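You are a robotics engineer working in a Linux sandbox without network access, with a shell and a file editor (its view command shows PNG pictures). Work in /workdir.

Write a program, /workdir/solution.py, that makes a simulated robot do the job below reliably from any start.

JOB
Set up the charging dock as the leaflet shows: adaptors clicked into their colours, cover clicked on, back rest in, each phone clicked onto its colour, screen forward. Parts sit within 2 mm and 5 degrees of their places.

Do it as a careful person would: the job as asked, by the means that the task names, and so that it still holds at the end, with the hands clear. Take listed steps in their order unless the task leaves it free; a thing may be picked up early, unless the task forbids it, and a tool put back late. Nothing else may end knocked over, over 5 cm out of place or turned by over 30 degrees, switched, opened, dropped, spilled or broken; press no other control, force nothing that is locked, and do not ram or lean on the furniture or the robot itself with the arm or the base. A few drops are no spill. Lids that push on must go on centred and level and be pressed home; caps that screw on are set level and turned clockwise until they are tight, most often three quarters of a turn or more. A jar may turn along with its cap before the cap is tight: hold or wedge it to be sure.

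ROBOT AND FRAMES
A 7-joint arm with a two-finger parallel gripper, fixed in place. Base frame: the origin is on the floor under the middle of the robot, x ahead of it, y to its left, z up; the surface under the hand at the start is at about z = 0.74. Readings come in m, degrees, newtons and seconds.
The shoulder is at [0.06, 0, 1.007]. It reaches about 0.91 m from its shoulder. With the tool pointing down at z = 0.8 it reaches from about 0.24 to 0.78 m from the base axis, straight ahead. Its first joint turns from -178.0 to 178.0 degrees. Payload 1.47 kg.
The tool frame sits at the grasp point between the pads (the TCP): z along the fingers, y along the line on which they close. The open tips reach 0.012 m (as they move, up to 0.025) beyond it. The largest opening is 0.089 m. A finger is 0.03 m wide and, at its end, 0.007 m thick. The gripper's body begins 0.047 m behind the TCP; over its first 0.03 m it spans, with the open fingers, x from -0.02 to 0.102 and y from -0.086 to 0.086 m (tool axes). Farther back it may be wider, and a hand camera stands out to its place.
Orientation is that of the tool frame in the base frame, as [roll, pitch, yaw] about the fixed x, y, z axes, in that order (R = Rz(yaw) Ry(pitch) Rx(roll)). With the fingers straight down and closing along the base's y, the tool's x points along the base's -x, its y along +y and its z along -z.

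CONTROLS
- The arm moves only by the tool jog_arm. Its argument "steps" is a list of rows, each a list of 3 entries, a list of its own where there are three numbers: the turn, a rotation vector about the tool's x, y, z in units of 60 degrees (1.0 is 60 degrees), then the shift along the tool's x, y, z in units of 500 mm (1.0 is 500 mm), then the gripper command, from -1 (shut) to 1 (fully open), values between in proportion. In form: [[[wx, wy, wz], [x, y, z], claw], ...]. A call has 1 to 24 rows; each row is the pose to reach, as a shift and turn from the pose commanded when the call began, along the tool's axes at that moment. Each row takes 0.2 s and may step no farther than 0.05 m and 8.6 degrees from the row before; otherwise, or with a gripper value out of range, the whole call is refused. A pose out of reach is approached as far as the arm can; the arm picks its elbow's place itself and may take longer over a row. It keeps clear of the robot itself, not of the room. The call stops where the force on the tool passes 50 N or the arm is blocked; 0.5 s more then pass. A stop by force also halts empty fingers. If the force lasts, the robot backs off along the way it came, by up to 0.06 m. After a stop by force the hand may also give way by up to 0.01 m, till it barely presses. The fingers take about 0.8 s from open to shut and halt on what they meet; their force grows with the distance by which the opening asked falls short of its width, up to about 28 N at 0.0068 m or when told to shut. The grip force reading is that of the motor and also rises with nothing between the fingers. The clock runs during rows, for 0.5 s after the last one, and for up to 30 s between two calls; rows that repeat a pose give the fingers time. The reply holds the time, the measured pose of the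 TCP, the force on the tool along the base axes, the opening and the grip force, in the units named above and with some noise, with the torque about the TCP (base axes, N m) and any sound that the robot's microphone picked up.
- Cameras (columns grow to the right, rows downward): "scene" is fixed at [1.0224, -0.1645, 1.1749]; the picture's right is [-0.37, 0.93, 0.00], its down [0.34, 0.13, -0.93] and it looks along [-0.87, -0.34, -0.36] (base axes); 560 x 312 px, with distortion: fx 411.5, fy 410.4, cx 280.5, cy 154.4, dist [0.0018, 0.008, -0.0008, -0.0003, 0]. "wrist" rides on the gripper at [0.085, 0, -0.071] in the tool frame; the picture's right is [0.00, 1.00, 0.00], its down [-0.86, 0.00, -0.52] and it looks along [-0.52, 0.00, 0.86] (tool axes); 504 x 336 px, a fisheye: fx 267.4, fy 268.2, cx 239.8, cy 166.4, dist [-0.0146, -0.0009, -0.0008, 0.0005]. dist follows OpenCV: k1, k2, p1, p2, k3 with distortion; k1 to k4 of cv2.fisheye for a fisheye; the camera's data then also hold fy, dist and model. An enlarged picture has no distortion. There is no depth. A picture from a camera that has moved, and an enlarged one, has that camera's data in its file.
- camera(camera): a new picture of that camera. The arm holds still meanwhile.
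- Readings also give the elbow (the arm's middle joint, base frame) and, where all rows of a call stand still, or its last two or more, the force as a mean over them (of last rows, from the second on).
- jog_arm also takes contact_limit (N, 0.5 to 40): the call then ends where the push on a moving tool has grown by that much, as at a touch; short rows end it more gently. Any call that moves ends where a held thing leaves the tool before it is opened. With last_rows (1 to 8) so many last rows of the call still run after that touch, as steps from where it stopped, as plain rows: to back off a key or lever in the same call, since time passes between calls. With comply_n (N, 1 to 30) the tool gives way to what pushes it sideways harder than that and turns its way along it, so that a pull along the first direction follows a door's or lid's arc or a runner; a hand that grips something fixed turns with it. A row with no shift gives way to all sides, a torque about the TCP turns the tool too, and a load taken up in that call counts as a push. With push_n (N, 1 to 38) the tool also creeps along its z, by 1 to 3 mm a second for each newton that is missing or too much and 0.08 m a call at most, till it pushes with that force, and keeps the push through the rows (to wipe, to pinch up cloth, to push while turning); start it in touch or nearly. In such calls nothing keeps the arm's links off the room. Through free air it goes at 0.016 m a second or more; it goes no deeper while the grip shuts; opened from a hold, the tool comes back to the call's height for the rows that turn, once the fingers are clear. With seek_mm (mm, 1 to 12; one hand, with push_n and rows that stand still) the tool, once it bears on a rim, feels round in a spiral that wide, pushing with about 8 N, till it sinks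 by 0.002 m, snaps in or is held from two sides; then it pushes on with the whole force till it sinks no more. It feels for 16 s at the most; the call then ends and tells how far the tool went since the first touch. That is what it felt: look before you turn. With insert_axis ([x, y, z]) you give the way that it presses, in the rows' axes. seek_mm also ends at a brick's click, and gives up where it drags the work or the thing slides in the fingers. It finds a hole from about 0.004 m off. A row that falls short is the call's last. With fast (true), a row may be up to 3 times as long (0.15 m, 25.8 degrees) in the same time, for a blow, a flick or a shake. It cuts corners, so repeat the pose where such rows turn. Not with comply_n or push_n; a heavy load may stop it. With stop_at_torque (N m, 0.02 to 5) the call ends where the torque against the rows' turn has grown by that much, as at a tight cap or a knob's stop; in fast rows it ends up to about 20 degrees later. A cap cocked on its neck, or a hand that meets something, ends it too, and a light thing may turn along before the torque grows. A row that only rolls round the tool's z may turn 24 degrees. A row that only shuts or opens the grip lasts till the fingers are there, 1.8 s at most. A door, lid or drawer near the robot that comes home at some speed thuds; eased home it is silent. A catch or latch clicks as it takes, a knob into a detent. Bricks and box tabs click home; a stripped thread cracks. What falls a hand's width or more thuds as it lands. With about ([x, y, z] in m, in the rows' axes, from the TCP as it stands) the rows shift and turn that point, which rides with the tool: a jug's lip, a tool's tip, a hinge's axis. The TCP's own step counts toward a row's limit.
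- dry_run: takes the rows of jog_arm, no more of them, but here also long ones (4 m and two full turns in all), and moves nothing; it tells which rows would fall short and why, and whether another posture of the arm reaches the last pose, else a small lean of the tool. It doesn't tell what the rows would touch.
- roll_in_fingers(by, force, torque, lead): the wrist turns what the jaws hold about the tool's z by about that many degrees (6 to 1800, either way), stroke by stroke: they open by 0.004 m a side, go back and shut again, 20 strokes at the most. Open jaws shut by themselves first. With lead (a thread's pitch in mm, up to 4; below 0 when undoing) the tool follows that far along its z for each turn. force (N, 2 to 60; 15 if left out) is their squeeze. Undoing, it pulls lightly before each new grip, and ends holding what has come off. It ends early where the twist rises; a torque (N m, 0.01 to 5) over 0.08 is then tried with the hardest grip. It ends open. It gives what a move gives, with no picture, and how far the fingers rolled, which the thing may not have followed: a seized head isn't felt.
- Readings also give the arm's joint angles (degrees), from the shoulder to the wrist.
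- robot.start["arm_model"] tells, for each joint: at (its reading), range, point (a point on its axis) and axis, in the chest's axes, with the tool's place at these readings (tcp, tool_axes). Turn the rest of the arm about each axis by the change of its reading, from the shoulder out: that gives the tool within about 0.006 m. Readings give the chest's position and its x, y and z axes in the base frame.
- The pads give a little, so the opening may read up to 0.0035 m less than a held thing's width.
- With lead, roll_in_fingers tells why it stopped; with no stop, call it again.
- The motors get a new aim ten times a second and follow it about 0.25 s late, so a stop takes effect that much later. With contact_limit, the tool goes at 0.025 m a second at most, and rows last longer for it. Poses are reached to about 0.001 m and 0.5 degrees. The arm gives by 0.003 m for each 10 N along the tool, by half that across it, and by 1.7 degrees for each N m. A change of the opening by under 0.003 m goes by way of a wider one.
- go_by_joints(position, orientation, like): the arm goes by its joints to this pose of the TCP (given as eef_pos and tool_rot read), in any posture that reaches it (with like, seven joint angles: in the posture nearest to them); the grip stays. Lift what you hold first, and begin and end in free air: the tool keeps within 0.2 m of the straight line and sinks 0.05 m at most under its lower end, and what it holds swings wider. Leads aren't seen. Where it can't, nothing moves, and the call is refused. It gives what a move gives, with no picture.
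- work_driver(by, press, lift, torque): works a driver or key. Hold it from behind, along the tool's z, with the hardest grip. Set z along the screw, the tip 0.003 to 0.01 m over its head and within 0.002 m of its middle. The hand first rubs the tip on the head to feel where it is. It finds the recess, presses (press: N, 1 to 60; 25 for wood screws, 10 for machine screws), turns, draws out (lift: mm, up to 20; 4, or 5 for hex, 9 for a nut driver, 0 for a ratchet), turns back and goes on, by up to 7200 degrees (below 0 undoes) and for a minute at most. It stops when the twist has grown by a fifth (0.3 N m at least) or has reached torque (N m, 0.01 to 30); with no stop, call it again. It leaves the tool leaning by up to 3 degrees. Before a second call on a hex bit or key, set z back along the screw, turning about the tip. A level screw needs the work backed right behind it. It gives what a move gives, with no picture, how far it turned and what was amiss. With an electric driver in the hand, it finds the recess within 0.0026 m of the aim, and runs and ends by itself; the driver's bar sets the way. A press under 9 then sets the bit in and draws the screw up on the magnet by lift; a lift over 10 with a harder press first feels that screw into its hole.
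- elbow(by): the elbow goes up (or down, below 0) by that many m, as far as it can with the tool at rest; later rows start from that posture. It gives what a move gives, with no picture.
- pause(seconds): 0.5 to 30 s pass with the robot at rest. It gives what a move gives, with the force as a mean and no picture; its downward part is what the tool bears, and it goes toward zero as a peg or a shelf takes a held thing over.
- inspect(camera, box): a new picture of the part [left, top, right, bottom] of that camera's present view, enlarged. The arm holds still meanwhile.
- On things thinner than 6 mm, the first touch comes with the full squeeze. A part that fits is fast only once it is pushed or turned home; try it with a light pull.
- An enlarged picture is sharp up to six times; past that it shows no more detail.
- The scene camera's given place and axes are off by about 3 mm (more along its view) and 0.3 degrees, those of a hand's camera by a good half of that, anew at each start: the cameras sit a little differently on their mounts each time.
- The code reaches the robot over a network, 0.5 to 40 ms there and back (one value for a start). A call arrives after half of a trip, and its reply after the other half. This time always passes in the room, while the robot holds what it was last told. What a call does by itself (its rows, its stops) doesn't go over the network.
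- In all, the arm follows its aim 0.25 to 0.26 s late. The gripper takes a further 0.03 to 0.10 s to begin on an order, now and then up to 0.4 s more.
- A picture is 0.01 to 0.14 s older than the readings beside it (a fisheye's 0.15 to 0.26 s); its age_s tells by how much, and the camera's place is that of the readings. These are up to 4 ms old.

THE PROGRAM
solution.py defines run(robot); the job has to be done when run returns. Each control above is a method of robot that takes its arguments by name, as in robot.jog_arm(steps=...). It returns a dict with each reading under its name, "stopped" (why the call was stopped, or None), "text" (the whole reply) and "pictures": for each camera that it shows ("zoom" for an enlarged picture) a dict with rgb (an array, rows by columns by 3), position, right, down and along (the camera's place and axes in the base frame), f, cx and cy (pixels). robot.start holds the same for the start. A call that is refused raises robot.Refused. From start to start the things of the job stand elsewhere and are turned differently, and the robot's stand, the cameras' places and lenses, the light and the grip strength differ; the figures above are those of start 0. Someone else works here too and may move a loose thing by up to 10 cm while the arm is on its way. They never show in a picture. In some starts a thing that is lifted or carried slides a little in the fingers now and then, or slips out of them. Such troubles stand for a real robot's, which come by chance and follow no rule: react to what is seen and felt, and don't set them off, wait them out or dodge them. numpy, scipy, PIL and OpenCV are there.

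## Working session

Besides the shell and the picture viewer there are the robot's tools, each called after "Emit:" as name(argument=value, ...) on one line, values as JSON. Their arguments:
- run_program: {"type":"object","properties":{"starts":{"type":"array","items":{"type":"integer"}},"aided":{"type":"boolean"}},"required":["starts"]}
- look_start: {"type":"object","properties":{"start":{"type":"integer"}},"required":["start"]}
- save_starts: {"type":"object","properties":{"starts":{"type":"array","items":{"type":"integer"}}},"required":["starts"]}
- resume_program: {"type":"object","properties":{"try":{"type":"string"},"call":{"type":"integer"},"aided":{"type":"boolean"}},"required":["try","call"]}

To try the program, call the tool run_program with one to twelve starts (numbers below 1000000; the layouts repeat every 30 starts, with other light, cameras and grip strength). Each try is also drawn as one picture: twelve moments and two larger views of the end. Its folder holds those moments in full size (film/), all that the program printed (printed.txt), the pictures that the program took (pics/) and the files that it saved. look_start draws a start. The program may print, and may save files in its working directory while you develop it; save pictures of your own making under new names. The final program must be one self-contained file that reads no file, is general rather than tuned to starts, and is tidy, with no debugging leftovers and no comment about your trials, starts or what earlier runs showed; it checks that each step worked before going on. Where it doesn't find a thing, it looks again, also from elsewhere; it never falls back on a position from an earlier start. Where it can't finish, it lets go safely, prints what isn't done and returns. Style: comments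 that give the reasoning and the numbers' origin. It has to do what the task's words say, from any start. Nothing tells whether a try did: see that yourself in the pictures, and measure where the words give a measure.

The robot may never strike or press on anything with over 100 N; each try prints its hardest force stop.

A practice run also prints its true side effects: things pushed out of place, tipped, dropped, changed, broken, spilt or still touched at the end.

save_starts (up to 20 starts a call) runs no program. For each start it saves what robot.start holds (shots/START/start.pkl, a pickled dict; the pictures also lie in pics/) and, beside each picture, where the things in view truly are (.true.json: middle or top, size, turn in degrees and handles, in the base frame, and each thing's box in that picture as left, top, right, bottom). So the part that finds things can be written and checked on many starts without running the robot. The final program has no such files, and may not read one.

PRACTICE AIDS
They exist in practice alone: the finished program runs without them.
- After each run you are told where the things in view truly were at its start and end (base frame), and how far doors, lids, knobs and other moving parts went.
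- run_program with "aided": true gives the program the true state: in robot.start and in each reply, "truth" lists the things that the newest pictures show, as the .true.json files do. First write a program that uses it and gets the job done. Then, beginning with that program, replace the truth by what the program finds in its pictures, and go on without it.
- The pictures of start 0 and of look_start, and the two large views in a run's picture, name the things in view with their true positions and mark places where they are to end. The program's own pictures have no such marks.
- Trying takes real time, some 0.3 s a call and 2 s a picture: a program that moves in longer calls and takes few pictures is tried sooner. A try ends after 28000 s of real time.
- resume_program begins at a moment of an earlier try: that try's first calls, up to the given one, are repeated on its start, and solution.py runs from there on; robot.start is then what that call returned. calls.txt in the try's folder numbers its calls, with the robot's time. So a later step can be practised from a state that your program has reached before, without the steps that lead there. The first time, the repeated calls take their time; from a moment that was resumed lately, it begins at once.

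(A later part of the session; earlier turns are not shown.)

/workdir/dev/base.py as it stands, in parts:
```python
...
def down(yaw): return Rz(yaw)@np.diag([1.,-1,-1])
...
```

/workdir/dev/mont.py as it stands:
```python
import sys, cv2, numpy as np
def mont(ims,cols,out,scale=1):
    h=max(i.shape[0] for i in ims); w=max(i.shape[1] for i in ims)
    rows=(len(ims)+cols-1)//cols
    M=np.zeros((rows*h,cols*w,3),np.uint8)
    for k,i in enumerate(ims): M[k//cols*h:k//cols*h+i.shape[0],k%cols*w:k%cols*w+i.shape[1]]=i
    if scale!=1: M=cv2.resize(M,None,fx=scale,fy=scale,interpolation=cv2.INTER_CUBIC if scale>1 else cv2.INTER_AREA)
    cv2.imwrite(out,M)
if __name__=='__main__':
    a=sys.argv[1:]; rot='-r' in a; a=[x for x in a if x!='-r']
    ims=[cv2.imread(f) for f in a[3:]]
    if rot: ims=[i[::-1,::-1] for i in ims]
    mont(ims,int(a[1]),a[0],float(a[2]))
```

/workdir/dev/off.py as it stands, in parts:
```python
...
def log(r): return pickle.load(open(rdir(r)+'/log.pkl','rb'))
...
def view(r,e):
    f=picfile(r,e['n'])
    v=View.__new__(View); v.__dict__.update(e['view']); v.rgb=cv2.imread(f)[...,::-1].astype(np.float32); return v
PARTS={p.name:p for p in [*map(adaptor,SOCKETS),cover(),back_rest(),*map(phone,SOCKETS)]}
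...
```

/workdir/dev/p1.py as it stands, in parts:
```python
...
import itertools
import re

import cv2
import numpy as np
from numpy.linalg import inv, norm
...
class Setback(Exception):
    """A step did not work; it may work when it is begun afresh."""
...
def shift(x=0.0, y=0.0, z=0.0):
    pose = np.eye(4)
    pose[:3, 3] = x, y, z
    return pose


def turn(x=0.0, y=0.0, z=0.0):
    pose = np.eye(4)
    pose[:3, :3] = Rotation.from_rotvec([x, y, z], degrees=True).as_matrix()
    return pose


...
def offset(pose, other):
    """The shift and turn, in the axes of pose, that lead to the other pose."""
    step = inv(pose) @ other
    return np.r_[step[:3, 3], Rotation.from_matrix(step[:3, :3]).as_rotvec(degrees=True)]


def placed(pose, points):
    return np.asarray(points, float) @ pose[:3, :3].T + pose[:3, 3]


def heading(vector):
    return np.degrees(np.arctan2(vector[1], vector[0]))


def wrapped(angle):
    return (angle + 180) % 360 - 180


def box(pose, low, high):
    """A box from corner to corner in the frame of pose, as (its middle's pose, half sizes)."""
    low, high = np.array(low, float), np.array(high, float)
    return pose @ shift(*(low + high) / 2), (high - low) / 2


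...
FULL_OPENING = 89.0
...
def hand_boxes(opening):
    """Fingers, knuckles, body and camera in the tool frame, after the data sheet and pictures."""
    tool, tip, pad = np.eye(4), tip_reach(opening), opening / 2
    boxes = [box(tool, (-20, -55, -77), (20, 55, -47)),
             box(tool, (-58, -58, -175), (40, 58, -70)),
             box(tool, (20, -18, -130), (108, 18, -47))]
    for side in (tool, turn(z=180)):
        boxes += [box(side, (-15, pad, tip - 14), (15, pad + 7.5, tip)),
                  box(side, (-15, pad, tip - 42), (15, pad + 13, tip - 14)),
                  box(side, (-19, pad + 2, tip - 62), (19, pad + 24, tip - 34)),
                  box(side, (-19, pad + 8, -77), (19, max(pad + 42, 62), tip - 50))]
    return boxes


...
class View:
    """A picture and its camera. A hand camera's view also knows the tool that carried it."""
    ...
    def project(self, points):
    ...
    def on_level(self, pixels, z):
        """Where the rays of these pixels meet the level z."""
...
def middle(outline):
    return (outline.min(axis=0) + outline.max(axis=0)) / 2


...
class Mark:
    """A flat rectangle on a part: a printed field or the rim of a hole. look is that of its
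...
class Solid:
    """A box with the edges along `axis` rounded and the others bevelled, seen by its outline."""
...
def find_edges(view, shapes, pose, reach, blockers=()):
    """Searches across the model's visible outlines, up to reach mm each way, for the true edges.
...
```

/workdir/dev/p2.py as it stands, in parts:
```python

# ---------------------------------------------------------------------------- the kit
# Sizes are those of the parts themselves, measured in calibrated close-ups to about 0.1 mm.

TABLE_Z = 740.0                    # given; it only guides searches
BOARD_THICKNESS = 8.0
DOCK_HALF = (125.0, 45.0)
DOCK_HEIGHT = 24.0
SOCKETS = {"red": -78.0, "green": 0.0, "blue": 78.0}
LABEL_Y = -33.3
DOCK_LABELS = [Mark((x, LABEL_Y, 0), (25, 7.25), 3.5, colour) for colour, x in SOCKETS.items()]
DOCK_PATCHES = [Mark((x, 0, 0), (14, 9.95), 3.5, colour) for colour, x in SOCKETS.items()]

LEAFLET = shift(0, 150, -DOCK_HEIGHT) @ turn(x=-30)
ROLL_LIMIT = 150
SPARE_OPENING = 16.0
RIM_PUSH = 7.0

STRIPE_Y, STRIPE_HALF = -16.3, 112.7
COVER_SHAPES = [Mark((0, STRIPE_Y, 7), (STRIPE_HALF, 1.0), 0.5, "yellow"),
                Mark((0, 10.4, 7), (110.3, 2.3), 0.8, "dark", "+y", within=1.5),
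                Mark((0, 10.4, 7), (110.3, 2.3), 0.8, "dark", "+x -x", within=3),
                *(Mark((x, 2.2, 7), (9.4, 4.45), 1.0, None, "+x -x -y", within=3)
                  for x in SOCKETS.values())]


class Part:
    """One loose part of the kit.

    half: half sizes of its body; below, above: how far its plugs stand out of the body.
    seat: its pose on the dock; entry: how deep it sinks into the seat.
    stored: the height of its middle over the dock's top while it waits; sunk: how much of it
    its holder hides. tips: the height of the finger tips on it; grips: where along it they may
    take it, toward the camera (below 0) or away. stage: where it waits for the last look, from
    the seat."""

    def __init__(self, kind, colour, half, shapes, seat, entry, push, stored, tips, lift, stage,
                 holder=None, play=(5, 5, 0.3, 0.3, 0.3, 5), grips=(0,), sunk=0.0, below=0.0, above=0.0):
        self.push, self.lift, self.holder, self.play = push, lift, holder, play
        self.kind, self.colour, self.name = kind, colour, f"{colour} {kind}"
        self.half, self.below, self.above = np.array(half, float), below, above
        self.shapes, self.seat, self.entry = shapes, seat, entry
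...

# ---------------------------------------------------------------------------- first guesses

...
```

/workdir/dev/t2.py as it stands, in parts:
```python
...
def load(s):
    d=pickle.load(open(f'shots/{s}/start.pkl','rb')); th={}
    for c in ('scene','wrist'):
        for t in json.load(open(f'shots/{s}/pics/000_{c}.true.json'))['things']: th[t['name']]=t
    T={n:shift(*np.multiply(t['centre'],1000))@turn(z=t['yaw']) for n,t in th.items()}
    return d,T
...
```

View /workdir/dev/a.png

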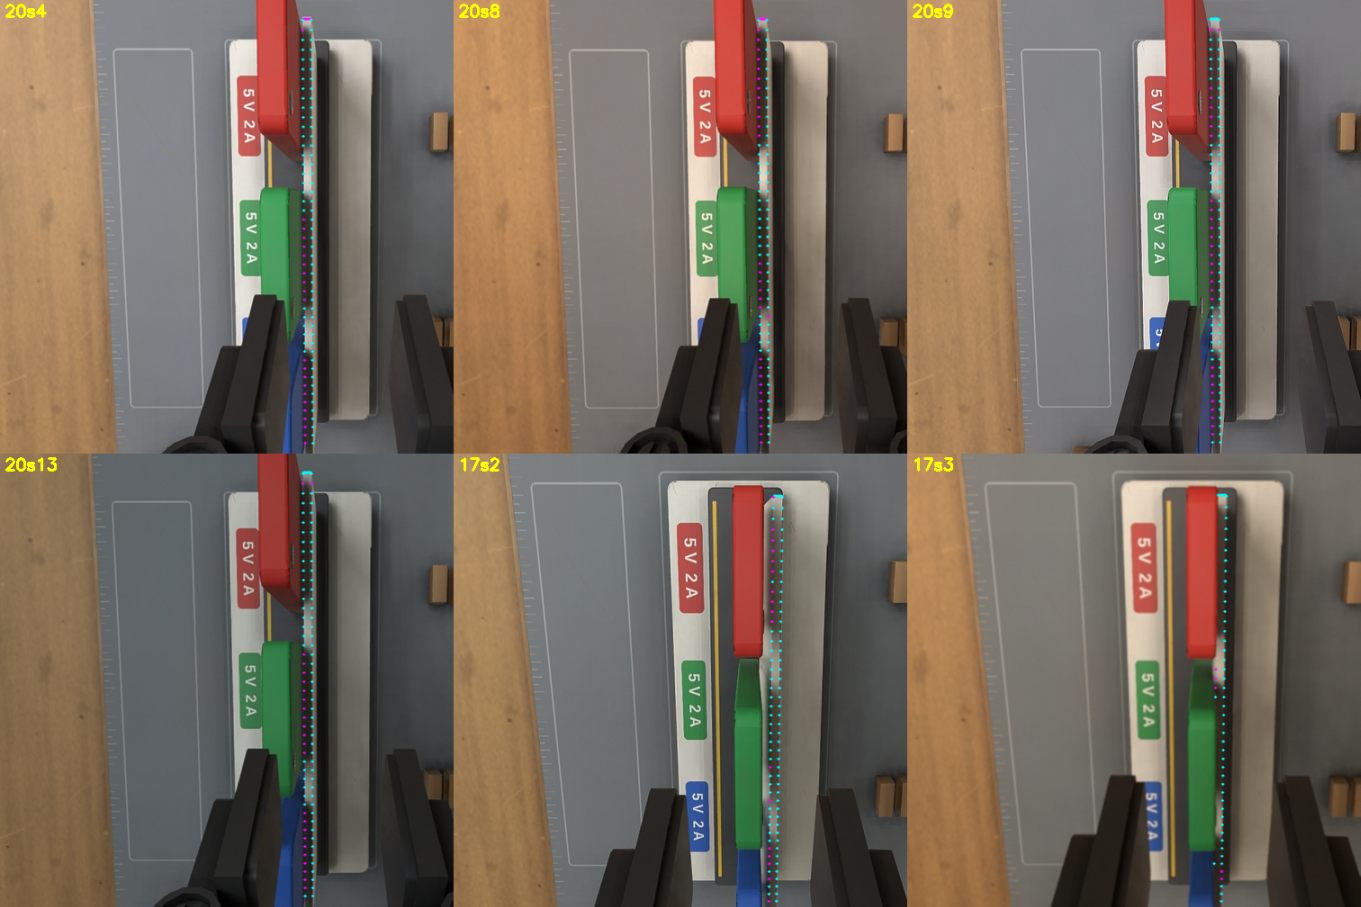

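```bash
cd /workdir; cp -r dev dev_v1; python3 - <<'E'
import re
# ---------------- p1
s=open('dev/p1.py').read()
s=s.replace("boxes = [box(tool, (-20, -55, -77), (20, 55, -47)),","boxes = [box(tool, (-20, -55, -77), (26, 55, -47)),")
open('dev/p1.py','w').write(s)

# ---------------- p2
s=open('dev/p2.py').read()
head='''

# ---------------------------------------------------------------------------- the kit
# Sizes are those of the kit itself, measured in calibrated close-ups to about 0.1 mm.

TABLE_Z = 740.0                    # given; it only guides the first search
BOARD_THICKNESS = 8.0
DOCK_HALF = (125.0, 45.0)
DOCK_HEIGHT = 24.0
SOCKETS = {"red": -78.0, "green": 0.0, "blue": 78.0}
LABEL_Y = -33.3
DOCK_LABELS = [Mark((x, LABEL_Y, 0), (25, 7.25), 3.5, colour) for colour, x in SOCKETS.items()]
DOCK_PATCHES = [Mark((x, 0, 0), (14, 9.95), 3.5, colour) for colour, x in SOCKETS.items()]
LEAFLET = shift(0, 150, -DOCK_HEIGHT) @ turn(x=-30)    # it leans back no nearer than this plane

# The cover's yellow stripe, its slot and its three windows.
STRIPE_Y, STRIPE_HALF = -16.3, 112.7
COVER_SHAPES = [Mark((0, STRIPE_Y, 7), (STRIPE_HALF, 1.0), 0.5, "yellow"),
                Mark((0, 10.4, 7), (110.3, 2.3), 0.8, "dark", "+y", within=1.5),
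                Mark((0, 10.4, 7), (110.3, 2.3), 0.8, "dark", "+x -x", within=3),
                *(Mark((x, 2.2, 7), (9.4, 4.45), 1.0, None, "+x -x -y", within=3)
                  for x in SOCKETS.values())]


@dataclass(eq=False)
class Part:
    """One loose part of the kit. Heights on it count from the middle of its body."""

    kind: str
    colour: str
    half: tuple                    # half sizes of its body
    shapes: list                   # the edges by which it is measured
    seat: np.ndarray               # its pose on the dock
    entry: float                   # how deep it sinks into the seat
    push: float                    # about twice the push that takes it home
    stage: tuple                   # where it waits, from the seat, for the last look at the dock
    tips: float                    # the height of the finger tips on it
    lift: float                    # how far it must be free to rise, off its holder and its seat
    stored: float                  # its height over the dock's top while it is unused
    holder: tuple = None           # two corners of the rack or stand that it waits in
    sunk: float = 0.0              # how much of its body that holder hides
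    below: float = 0.0             # how far a plug stands out under its body
    above: float = 0.0             # and over it
    grips: tuple = (0,)            # where along it the fingers may take it
    play: tuple = (5, 5, 0.3, 0.3, 0.3, 5)     # how uncertain its pose is; most stand level
    latches: bool = True
    fitted: bool = False
    pose: np.ndarray = None        # where it was last seen; None while it is missing
    eye: np.ndarray = None         # where the camera was then
    home: np.ndarray = None        # where it was first seen, in its holder

    def __post_init__(self):
        self.name, self.half = f"{self.colour} {self.kind}", np.array(self.half, float)
        self.thickness = 2 * self.half[1]
        self.opening = self.thickness + 16
        self.hover = self.half[2] + self.above - self.tips + 18    # the tips 18 mm over its top

    def bounds(self, pose, sag=0.0):
        return box(pose, -self.half - [0, 0, self.below + sag], self.half + [0, 0, self.above])

    def corners(self, pose):
        at, half = self.bounds(pose)
        return placed(at, half * list(itertools.product((-1, 1), repeat=3)))


def adaptor(colour):
    return Part("adaptor", colour, (9, 4, 7), [Solid((0, 0, 0), (9, 4, 7), 2, 2.0, 0.7, colour)],
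                shift(SOCKETS[colour], 0, 7), entry=12, push=22, stage=(0, 0, 36), tips=-5, lift=55,
                stored=-3, holder=((-16, -32, -21), (16, 32, -7)), below=12, above=6)


def cover():
    # It waits behind its seat, where it does not hide the dock's labels. It may lie aslant on
    # the board's edge, and so near other things that its middle cannot be gripped.
    return Part("cover", "dark", (120, 20, 7), COVER_SHAPES, shift(0, -2.2, 7), entry=14, push=18,
                stage=(0, 26, 36), tips=-3.5, lift=65, stored=-19, play=(5, 5, 4, 3, 3, 3),
                grips=(0, *range(-90, 91, 15)))


def back_rest():
    # It is taken off its middle, so that the camera sees one end of it in the hand.
    return Part("back rest", "white", (110, 2, 36), [Solid((0, 0, 0), (110, 2, 36), 1, 0.3, 0.2, "white")],
                shift(0, 8.2, 38), entry=12, push=10, stage=(0, 0, 34), tips=10, lift=65, stored=12,
                holder=((-75, -12, -36), (75, 12, -20)), sunk=16, grips=(-32,), latches=False)


def phone(colour):
    # It waits in front of its seat, as it ends less than 1 mm from the back rest.
    half = (29.6, 5.3, 61)
    return Part("phone", colour, half, [Solid((0, 0, 0), half, 1, 6.5, 0.9, colour)],
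                shift(SOCKETS[colour], 0, 75), entry=6, push=16, stage=(0, -12, 22), tips=31, lift=100,
                stored=40, holder=((-37, -12, -64), (37, 12, -42)), sunk=19)


'''
s=head+s[s.index('# ---------------------------------------------------------------------------- first guesses'):]
open('dev/p2.py','w').write(s)
s=open('dev/p1.py').read()
s=s.replace("import re\n\nimport cv2","import re\nfrom dataclasses import dataclass\n\nimport cv2")
open('dev/p1.py','w').write(s)
E
cat > dev/p3.py <<'E'


# ---------------------------------------------------------------------------- the arm

DOWN = turn(x=180)
ROLL_LIMIT = 150                   # the last joint stops at 175; a leant hand needs some of the rest
WRIST = (0, 0, -247)               # by the arm's model, the wrist lies this far behind the TCP,
WRIST_ASIDE = 76                   # this far off the tool's axis,
FULL_STRETCH = 649                 # and this far from the shoulder when the elbow is straight


def raised(pose, by):
    return shift(z=by) @ pose


class Arm:
    """The robot's controls, in mm and poses."""

    def __init__(self, robot):
        self.robot, self.claw, self.sound = robot, 1.0, None
        self.note(robot.start)
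        self.shoulder = np.multiply(robot.start["chest position"], 1000) + [60, 0, 0]
        self.lens = robot.start["pictures"]["wrist"]
        self.mount = inv(self.tool) @ View(self.lens).given

    def call(self, control, **arguments):
        """Uses a control and listens: a latch snaps as it takes, and pops as it lets go."""
        try:
            reply = getattr(self.robot, control)(**arguments)
        except self.robot.Refused as refusal:
            raise Setback(f"the robot refused a move ({refusal})") from None
        for line in re.findall(r"^heard.*", reply["text"], re.MULTILINE):
            self.sound = [self.sound, *re.findall(r"snap|pop", line)][-1]
        return reply

    def note(self, reply):
        self.reply, self.rested = reply, False
        self.tool = shift(*np.multiply(reply["eef_pos"], 1000))
        self.tool[:3, :3] = Rotation.from_euler("xyz", reply["tool_rot"], degrees=True).as_matrix()
        self.opening = 1000 * reply["grip_width"]
        self.force = np.array(reply.get("mean force", reply["wrist_force"]))
        self.joints = np.array(reply["joint angles"])
        self.stopped = bool(reply["stopped"]) or "out of reach" in reply["text"]

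    # Ways are laid out round the shoulder, as radius, bearing, height, roll and two tilts. The
    # roll is about the last joint's angle, so a straight way in it never crosses that joint's stop.

    def polar(self, tool, near=0.0):
        out = (tool[:3, 3] - self.shoulder)[:2]
        yaw = heading([tool[0, 0] - tool[1, 1], tool[1, 0] + tool[0, 1]])
        roll = near + wrapped(heading(out) - yaw - near)
        tilt = offset(turn(z=yaw) @ DOWN, tool)[3:5]
        return np.r_[norm(out), heading(out), tool[2, 3], roll, tilt]

    def here(self):
        return self.polar(self.tool, self.joints[6])

    def tool_at(self, place):
        radius, bearing, z, roll, *tilt = place
        return (shift(*self.shoulder[:2], z) @ turn(z=bearing) @ shift(radius) @ turn(z=-roll)
                @ DOWN @ turn(*tilt))

    def way(self, start, end, step):
        """Tool poses from one polar place to another, at most step mm and 7.5 degrees apart."""
        change = end - start
        length = norm([change[0], np.radians(change[1]) * max(start[0], end[0]), change[2]])
        angle = abs(change[1] - change[3]) + norm(change[4:])
        count = int(max(length / step, angle / min(step, 7.5))) + 1
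        return np.array([self.tool_at(place) for place in np.linspace(start, end, count + 1)[1:]])

    def reaches(self, tools, spare=9):
        """Whether the arm gets to all these poses with that much of its stretch to spare."""
        axis = np.asarray(tools)[:, :3, 2]
        wrist = (np.asarray(tools) @ [*WRIST, 1])[:, :3] - self.shoulder
        stretch = np.hypot(np.sum(wrist * axis, axis=1), norm(np.cross(wrist, axis), axis=1) - WRIST_ASIDE)
        return 220 < stretch.min() and stretch.max() < FULL_STRETCH - spare

    def jog(self, tools, **options):
        steps = np.round([offset(self.tool, tool) for tool in tools], 4)
        rows = [[(step[3:] / 60).tolist(), (step[:3] / 500).tolist(), self.claw] for step in steps]
        self.note(self.call("jog_arm", steps=rows, **options))

    def follow(self, tools, **options):
        """Goes along the poses; tells whether it came through without being stopped."""
        for first in range(0, len(tools), 24):
            self.jog(tools[first:first + 24], **options)
            if self.stopped:
                return False
        return True

    def untwist(self):
        """The arm picks its elbow's place itself and may drift toward its joints' stops. It is
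        set upright in steps of 30 degrees, during which the tool strays by a few mm only."""
        for _ in range(5):
            if abs(self.joints[2]) < 20:
                return
            bearing = heading(placed(self.tool, WRIST) - self.shoulder)
            twist = np.array([wrapped(self.joints[0] - bearing), 0, self.joints[2], 0, 0, 0, 0])
            like = self.joints - twist * min(1, 30 / np.abs(twist).max())
            self.note(self.call("go_by_joints", position=self.reply["eef_pos"],
                                orientation=self.reply["tool_rot"], like=like.tolist()))

    def roll_to(self, roll):
        """Turns the hand where it is, with the fingers straight down."""
        self.follow(self.way(self.here(), np.r_[self.here()[:3], roll, 0, 0], 36))

    def glide(self, goal, step=15.0, **options):
        """A short move straight to the goal."""
        here = self.here()
        return self.follow(self.way(here, self.polar(goal, here[3]), step), **options)

    def nudge(self, by):
        """A small shift along the base's axes; the two still rows give a mean force."""
        self.jog([shift(*by) @ self.tool] * 3)

    def creep(self, goal, start, point):
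        """Brings a point that rides with the tool exactly to its goal, coming from start (a shift
        off the goal); tells whether nothing was in the way. The arm lands up to 1 mm off, at
        random. So the steps are short, and each corrects less than the one before, which
        averages those errors out."""
        start = np.array(start, float)
        for _ in range(4):
            if not self.glide(shift(*start) @ goal, 8, contact_limit=4):
                return False
            if norm(offset(self.tool, goal)[3:]) < 0.3:
                break
        for left, gain in ((1, 1), (0.75, 0.7), (0.5, 0.4), (0.25, 0.3), (0, 0.5), (0, 0.5), (0, 0.5)):
            error = placed(goal, point) + left * start - placed(self.tool, point)
            if left == 0 and norm(error[:2]) < 0.6:
                break
            self.jog([shift(*gain * error - min(left, 0.25) * start) @ self.tool], contact_limit=4)
            if self.stopped:
                return False
        return True

    def open_to(self, opening):
        self.claw = 2 * opening / FULL_OPENING - 1
        self.jog([self.tool])

    def rest(self):
        """The hand camera's pictures are up to 0.26 s old, and the arm lags as much again."""
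        if not self.rested:
            self.note(self.call("pause", seconds=0.6))
            self.rested = True

    def look(self, points=None):
        """A picture by the hand camera: the whole of it, or enlarged (up to six times, 84
        pixels) on these points."""
        self.rest()
        if points is None:
            picture = self.call("camera", camera="wrist")["pictures"]["wrist"]
        else:
            lens = View(self.lens, self.tool, self.mount)
            pixels = np.clip(lens.project(points), 0, lens.size)
            side = np.clip(1.15 * np.ptp(pixels, axis=0).max() + 16, 84, lens.size.min())
            corner = np.clip(middle(pixels) - side / 2, 0, lens.size - side)
            frame = [int(edge) for edge in (*corner, *(corner + side))]
            picture = self.call("inspect", camera="wrist", box=frame)["pictures"]["zoom"]
        return View(picture, self.tool, self.mount, self.opening)
E
cat > dev/t4.py <<'E'
exec(open('/workdir/dev/off.py').read())
mark=Mark((0,0,36),(110,2),5,'white','+y')
for r in ['20s4','20s8','20s9','20s13','17s2','17s3','15s0']:
    L=log(r); lk=L['looks'][-1]; v=view(r,lk)
    D=[e for e in L['fits'] if e['name']=='dock'][-1]['pose']; D=shift(*D[:3,3])@turn(z=heading(D[:,0]))
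    ph=[PARTS[c+' phone'].bounds(D@PARTS[c+' phone'].seat) for c in SOCKETS]
    seat=D@PARTS['white back rest'].seat
    pts,px,_=find_edges(v,[mark],seat@shift(y=2),3.2,ph); px=px[np.isfinite(px[:,0])]
    y=placed(inv(seat),v.on_level(px,seat[2,3]+36))[:,1]-2
    print(r,len(pts),len(y),np.median(y).round(2),np.mean(abs(y-np.median(y))<.6).round(2))
# tool stray in a joint-linear untwist step
m=pickle.load(open('/workdir/shots/6/start.pkl','rb'))['arm_model']
def fk(q):
    T=np.eye(4)
    for k in range(7):
        p=np.multiply(m['point'][k],1000); T=T@shift(*p)@turn(*np.multiply(m['axis'][k],q[k]-m['at'][k]))@shift(*-p)
    E=shift(*np.multiply(m['tcp'],1000)); E[:3,:3]=np.array(m['tool_axes']).T
    return T@E
for q in ([87.4,-37.4,-66.8,118.2,-34.5,80.5,-147.9],[57.2,71.6,-38.3,44.1,24.4,56.7,44.4],[10.1,30.5,25,94.4,-15,56.2,-61.3],[-78.1,2.6,33.2,103.5,-1.5,74.3,135.5],[-20,50,30,70,-20,60,0]):
    q=np.array(q); T=fk(q); b=heading(placed(T,WRIST)-[60,0,0])
    tw=np.array([wrapped(q[0]-b),0,q[2],0,0,0,0]); like=q-tw*min(1,30/abs(tw).max())
    q1=least_squares(lambda x:np.r_[offset(T,fk(x))*30,x-like],q).x
    print(q1.round(0),offset(T,fk((q+q1)/2)).round(1))
E
python3 dev/t4.py
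```

```text
20s4 49 49 2.39 0.9
20s8 49 48 2.35 0.92
20s9 49 49 2.39 0.9
20s13 50 50 2.44 0.88
17s2 47 47 -1.23 0.55
17s3 47 40 0.1 1.0
15s0 6 6 4.11 1.0
[  74.  -24.  -61.  120.  -21.   74. -159.] [ 1.6 -0.1 -4.4 -0.  -0.3 -0.1]
[ 53.  69. -25.  45.  10.  55.  49.] [-0.3  1.7  1.8 -0.2 -0.2  0.1]
[ 26.  28.   6.  95.  -3.  55. -69.] [-0.  -1.6  3.6  0.5 -0.2 -0.1]
[-49.   2.   3. 104.  -0.  74. 134.] [-0.  -0.   0.8 -0.   0.1 -0. ]
[-9. 47. 12. 71. -4. 58. -8.] [-2.  -1.2  4.   0.  -0.6 -0.1]
```

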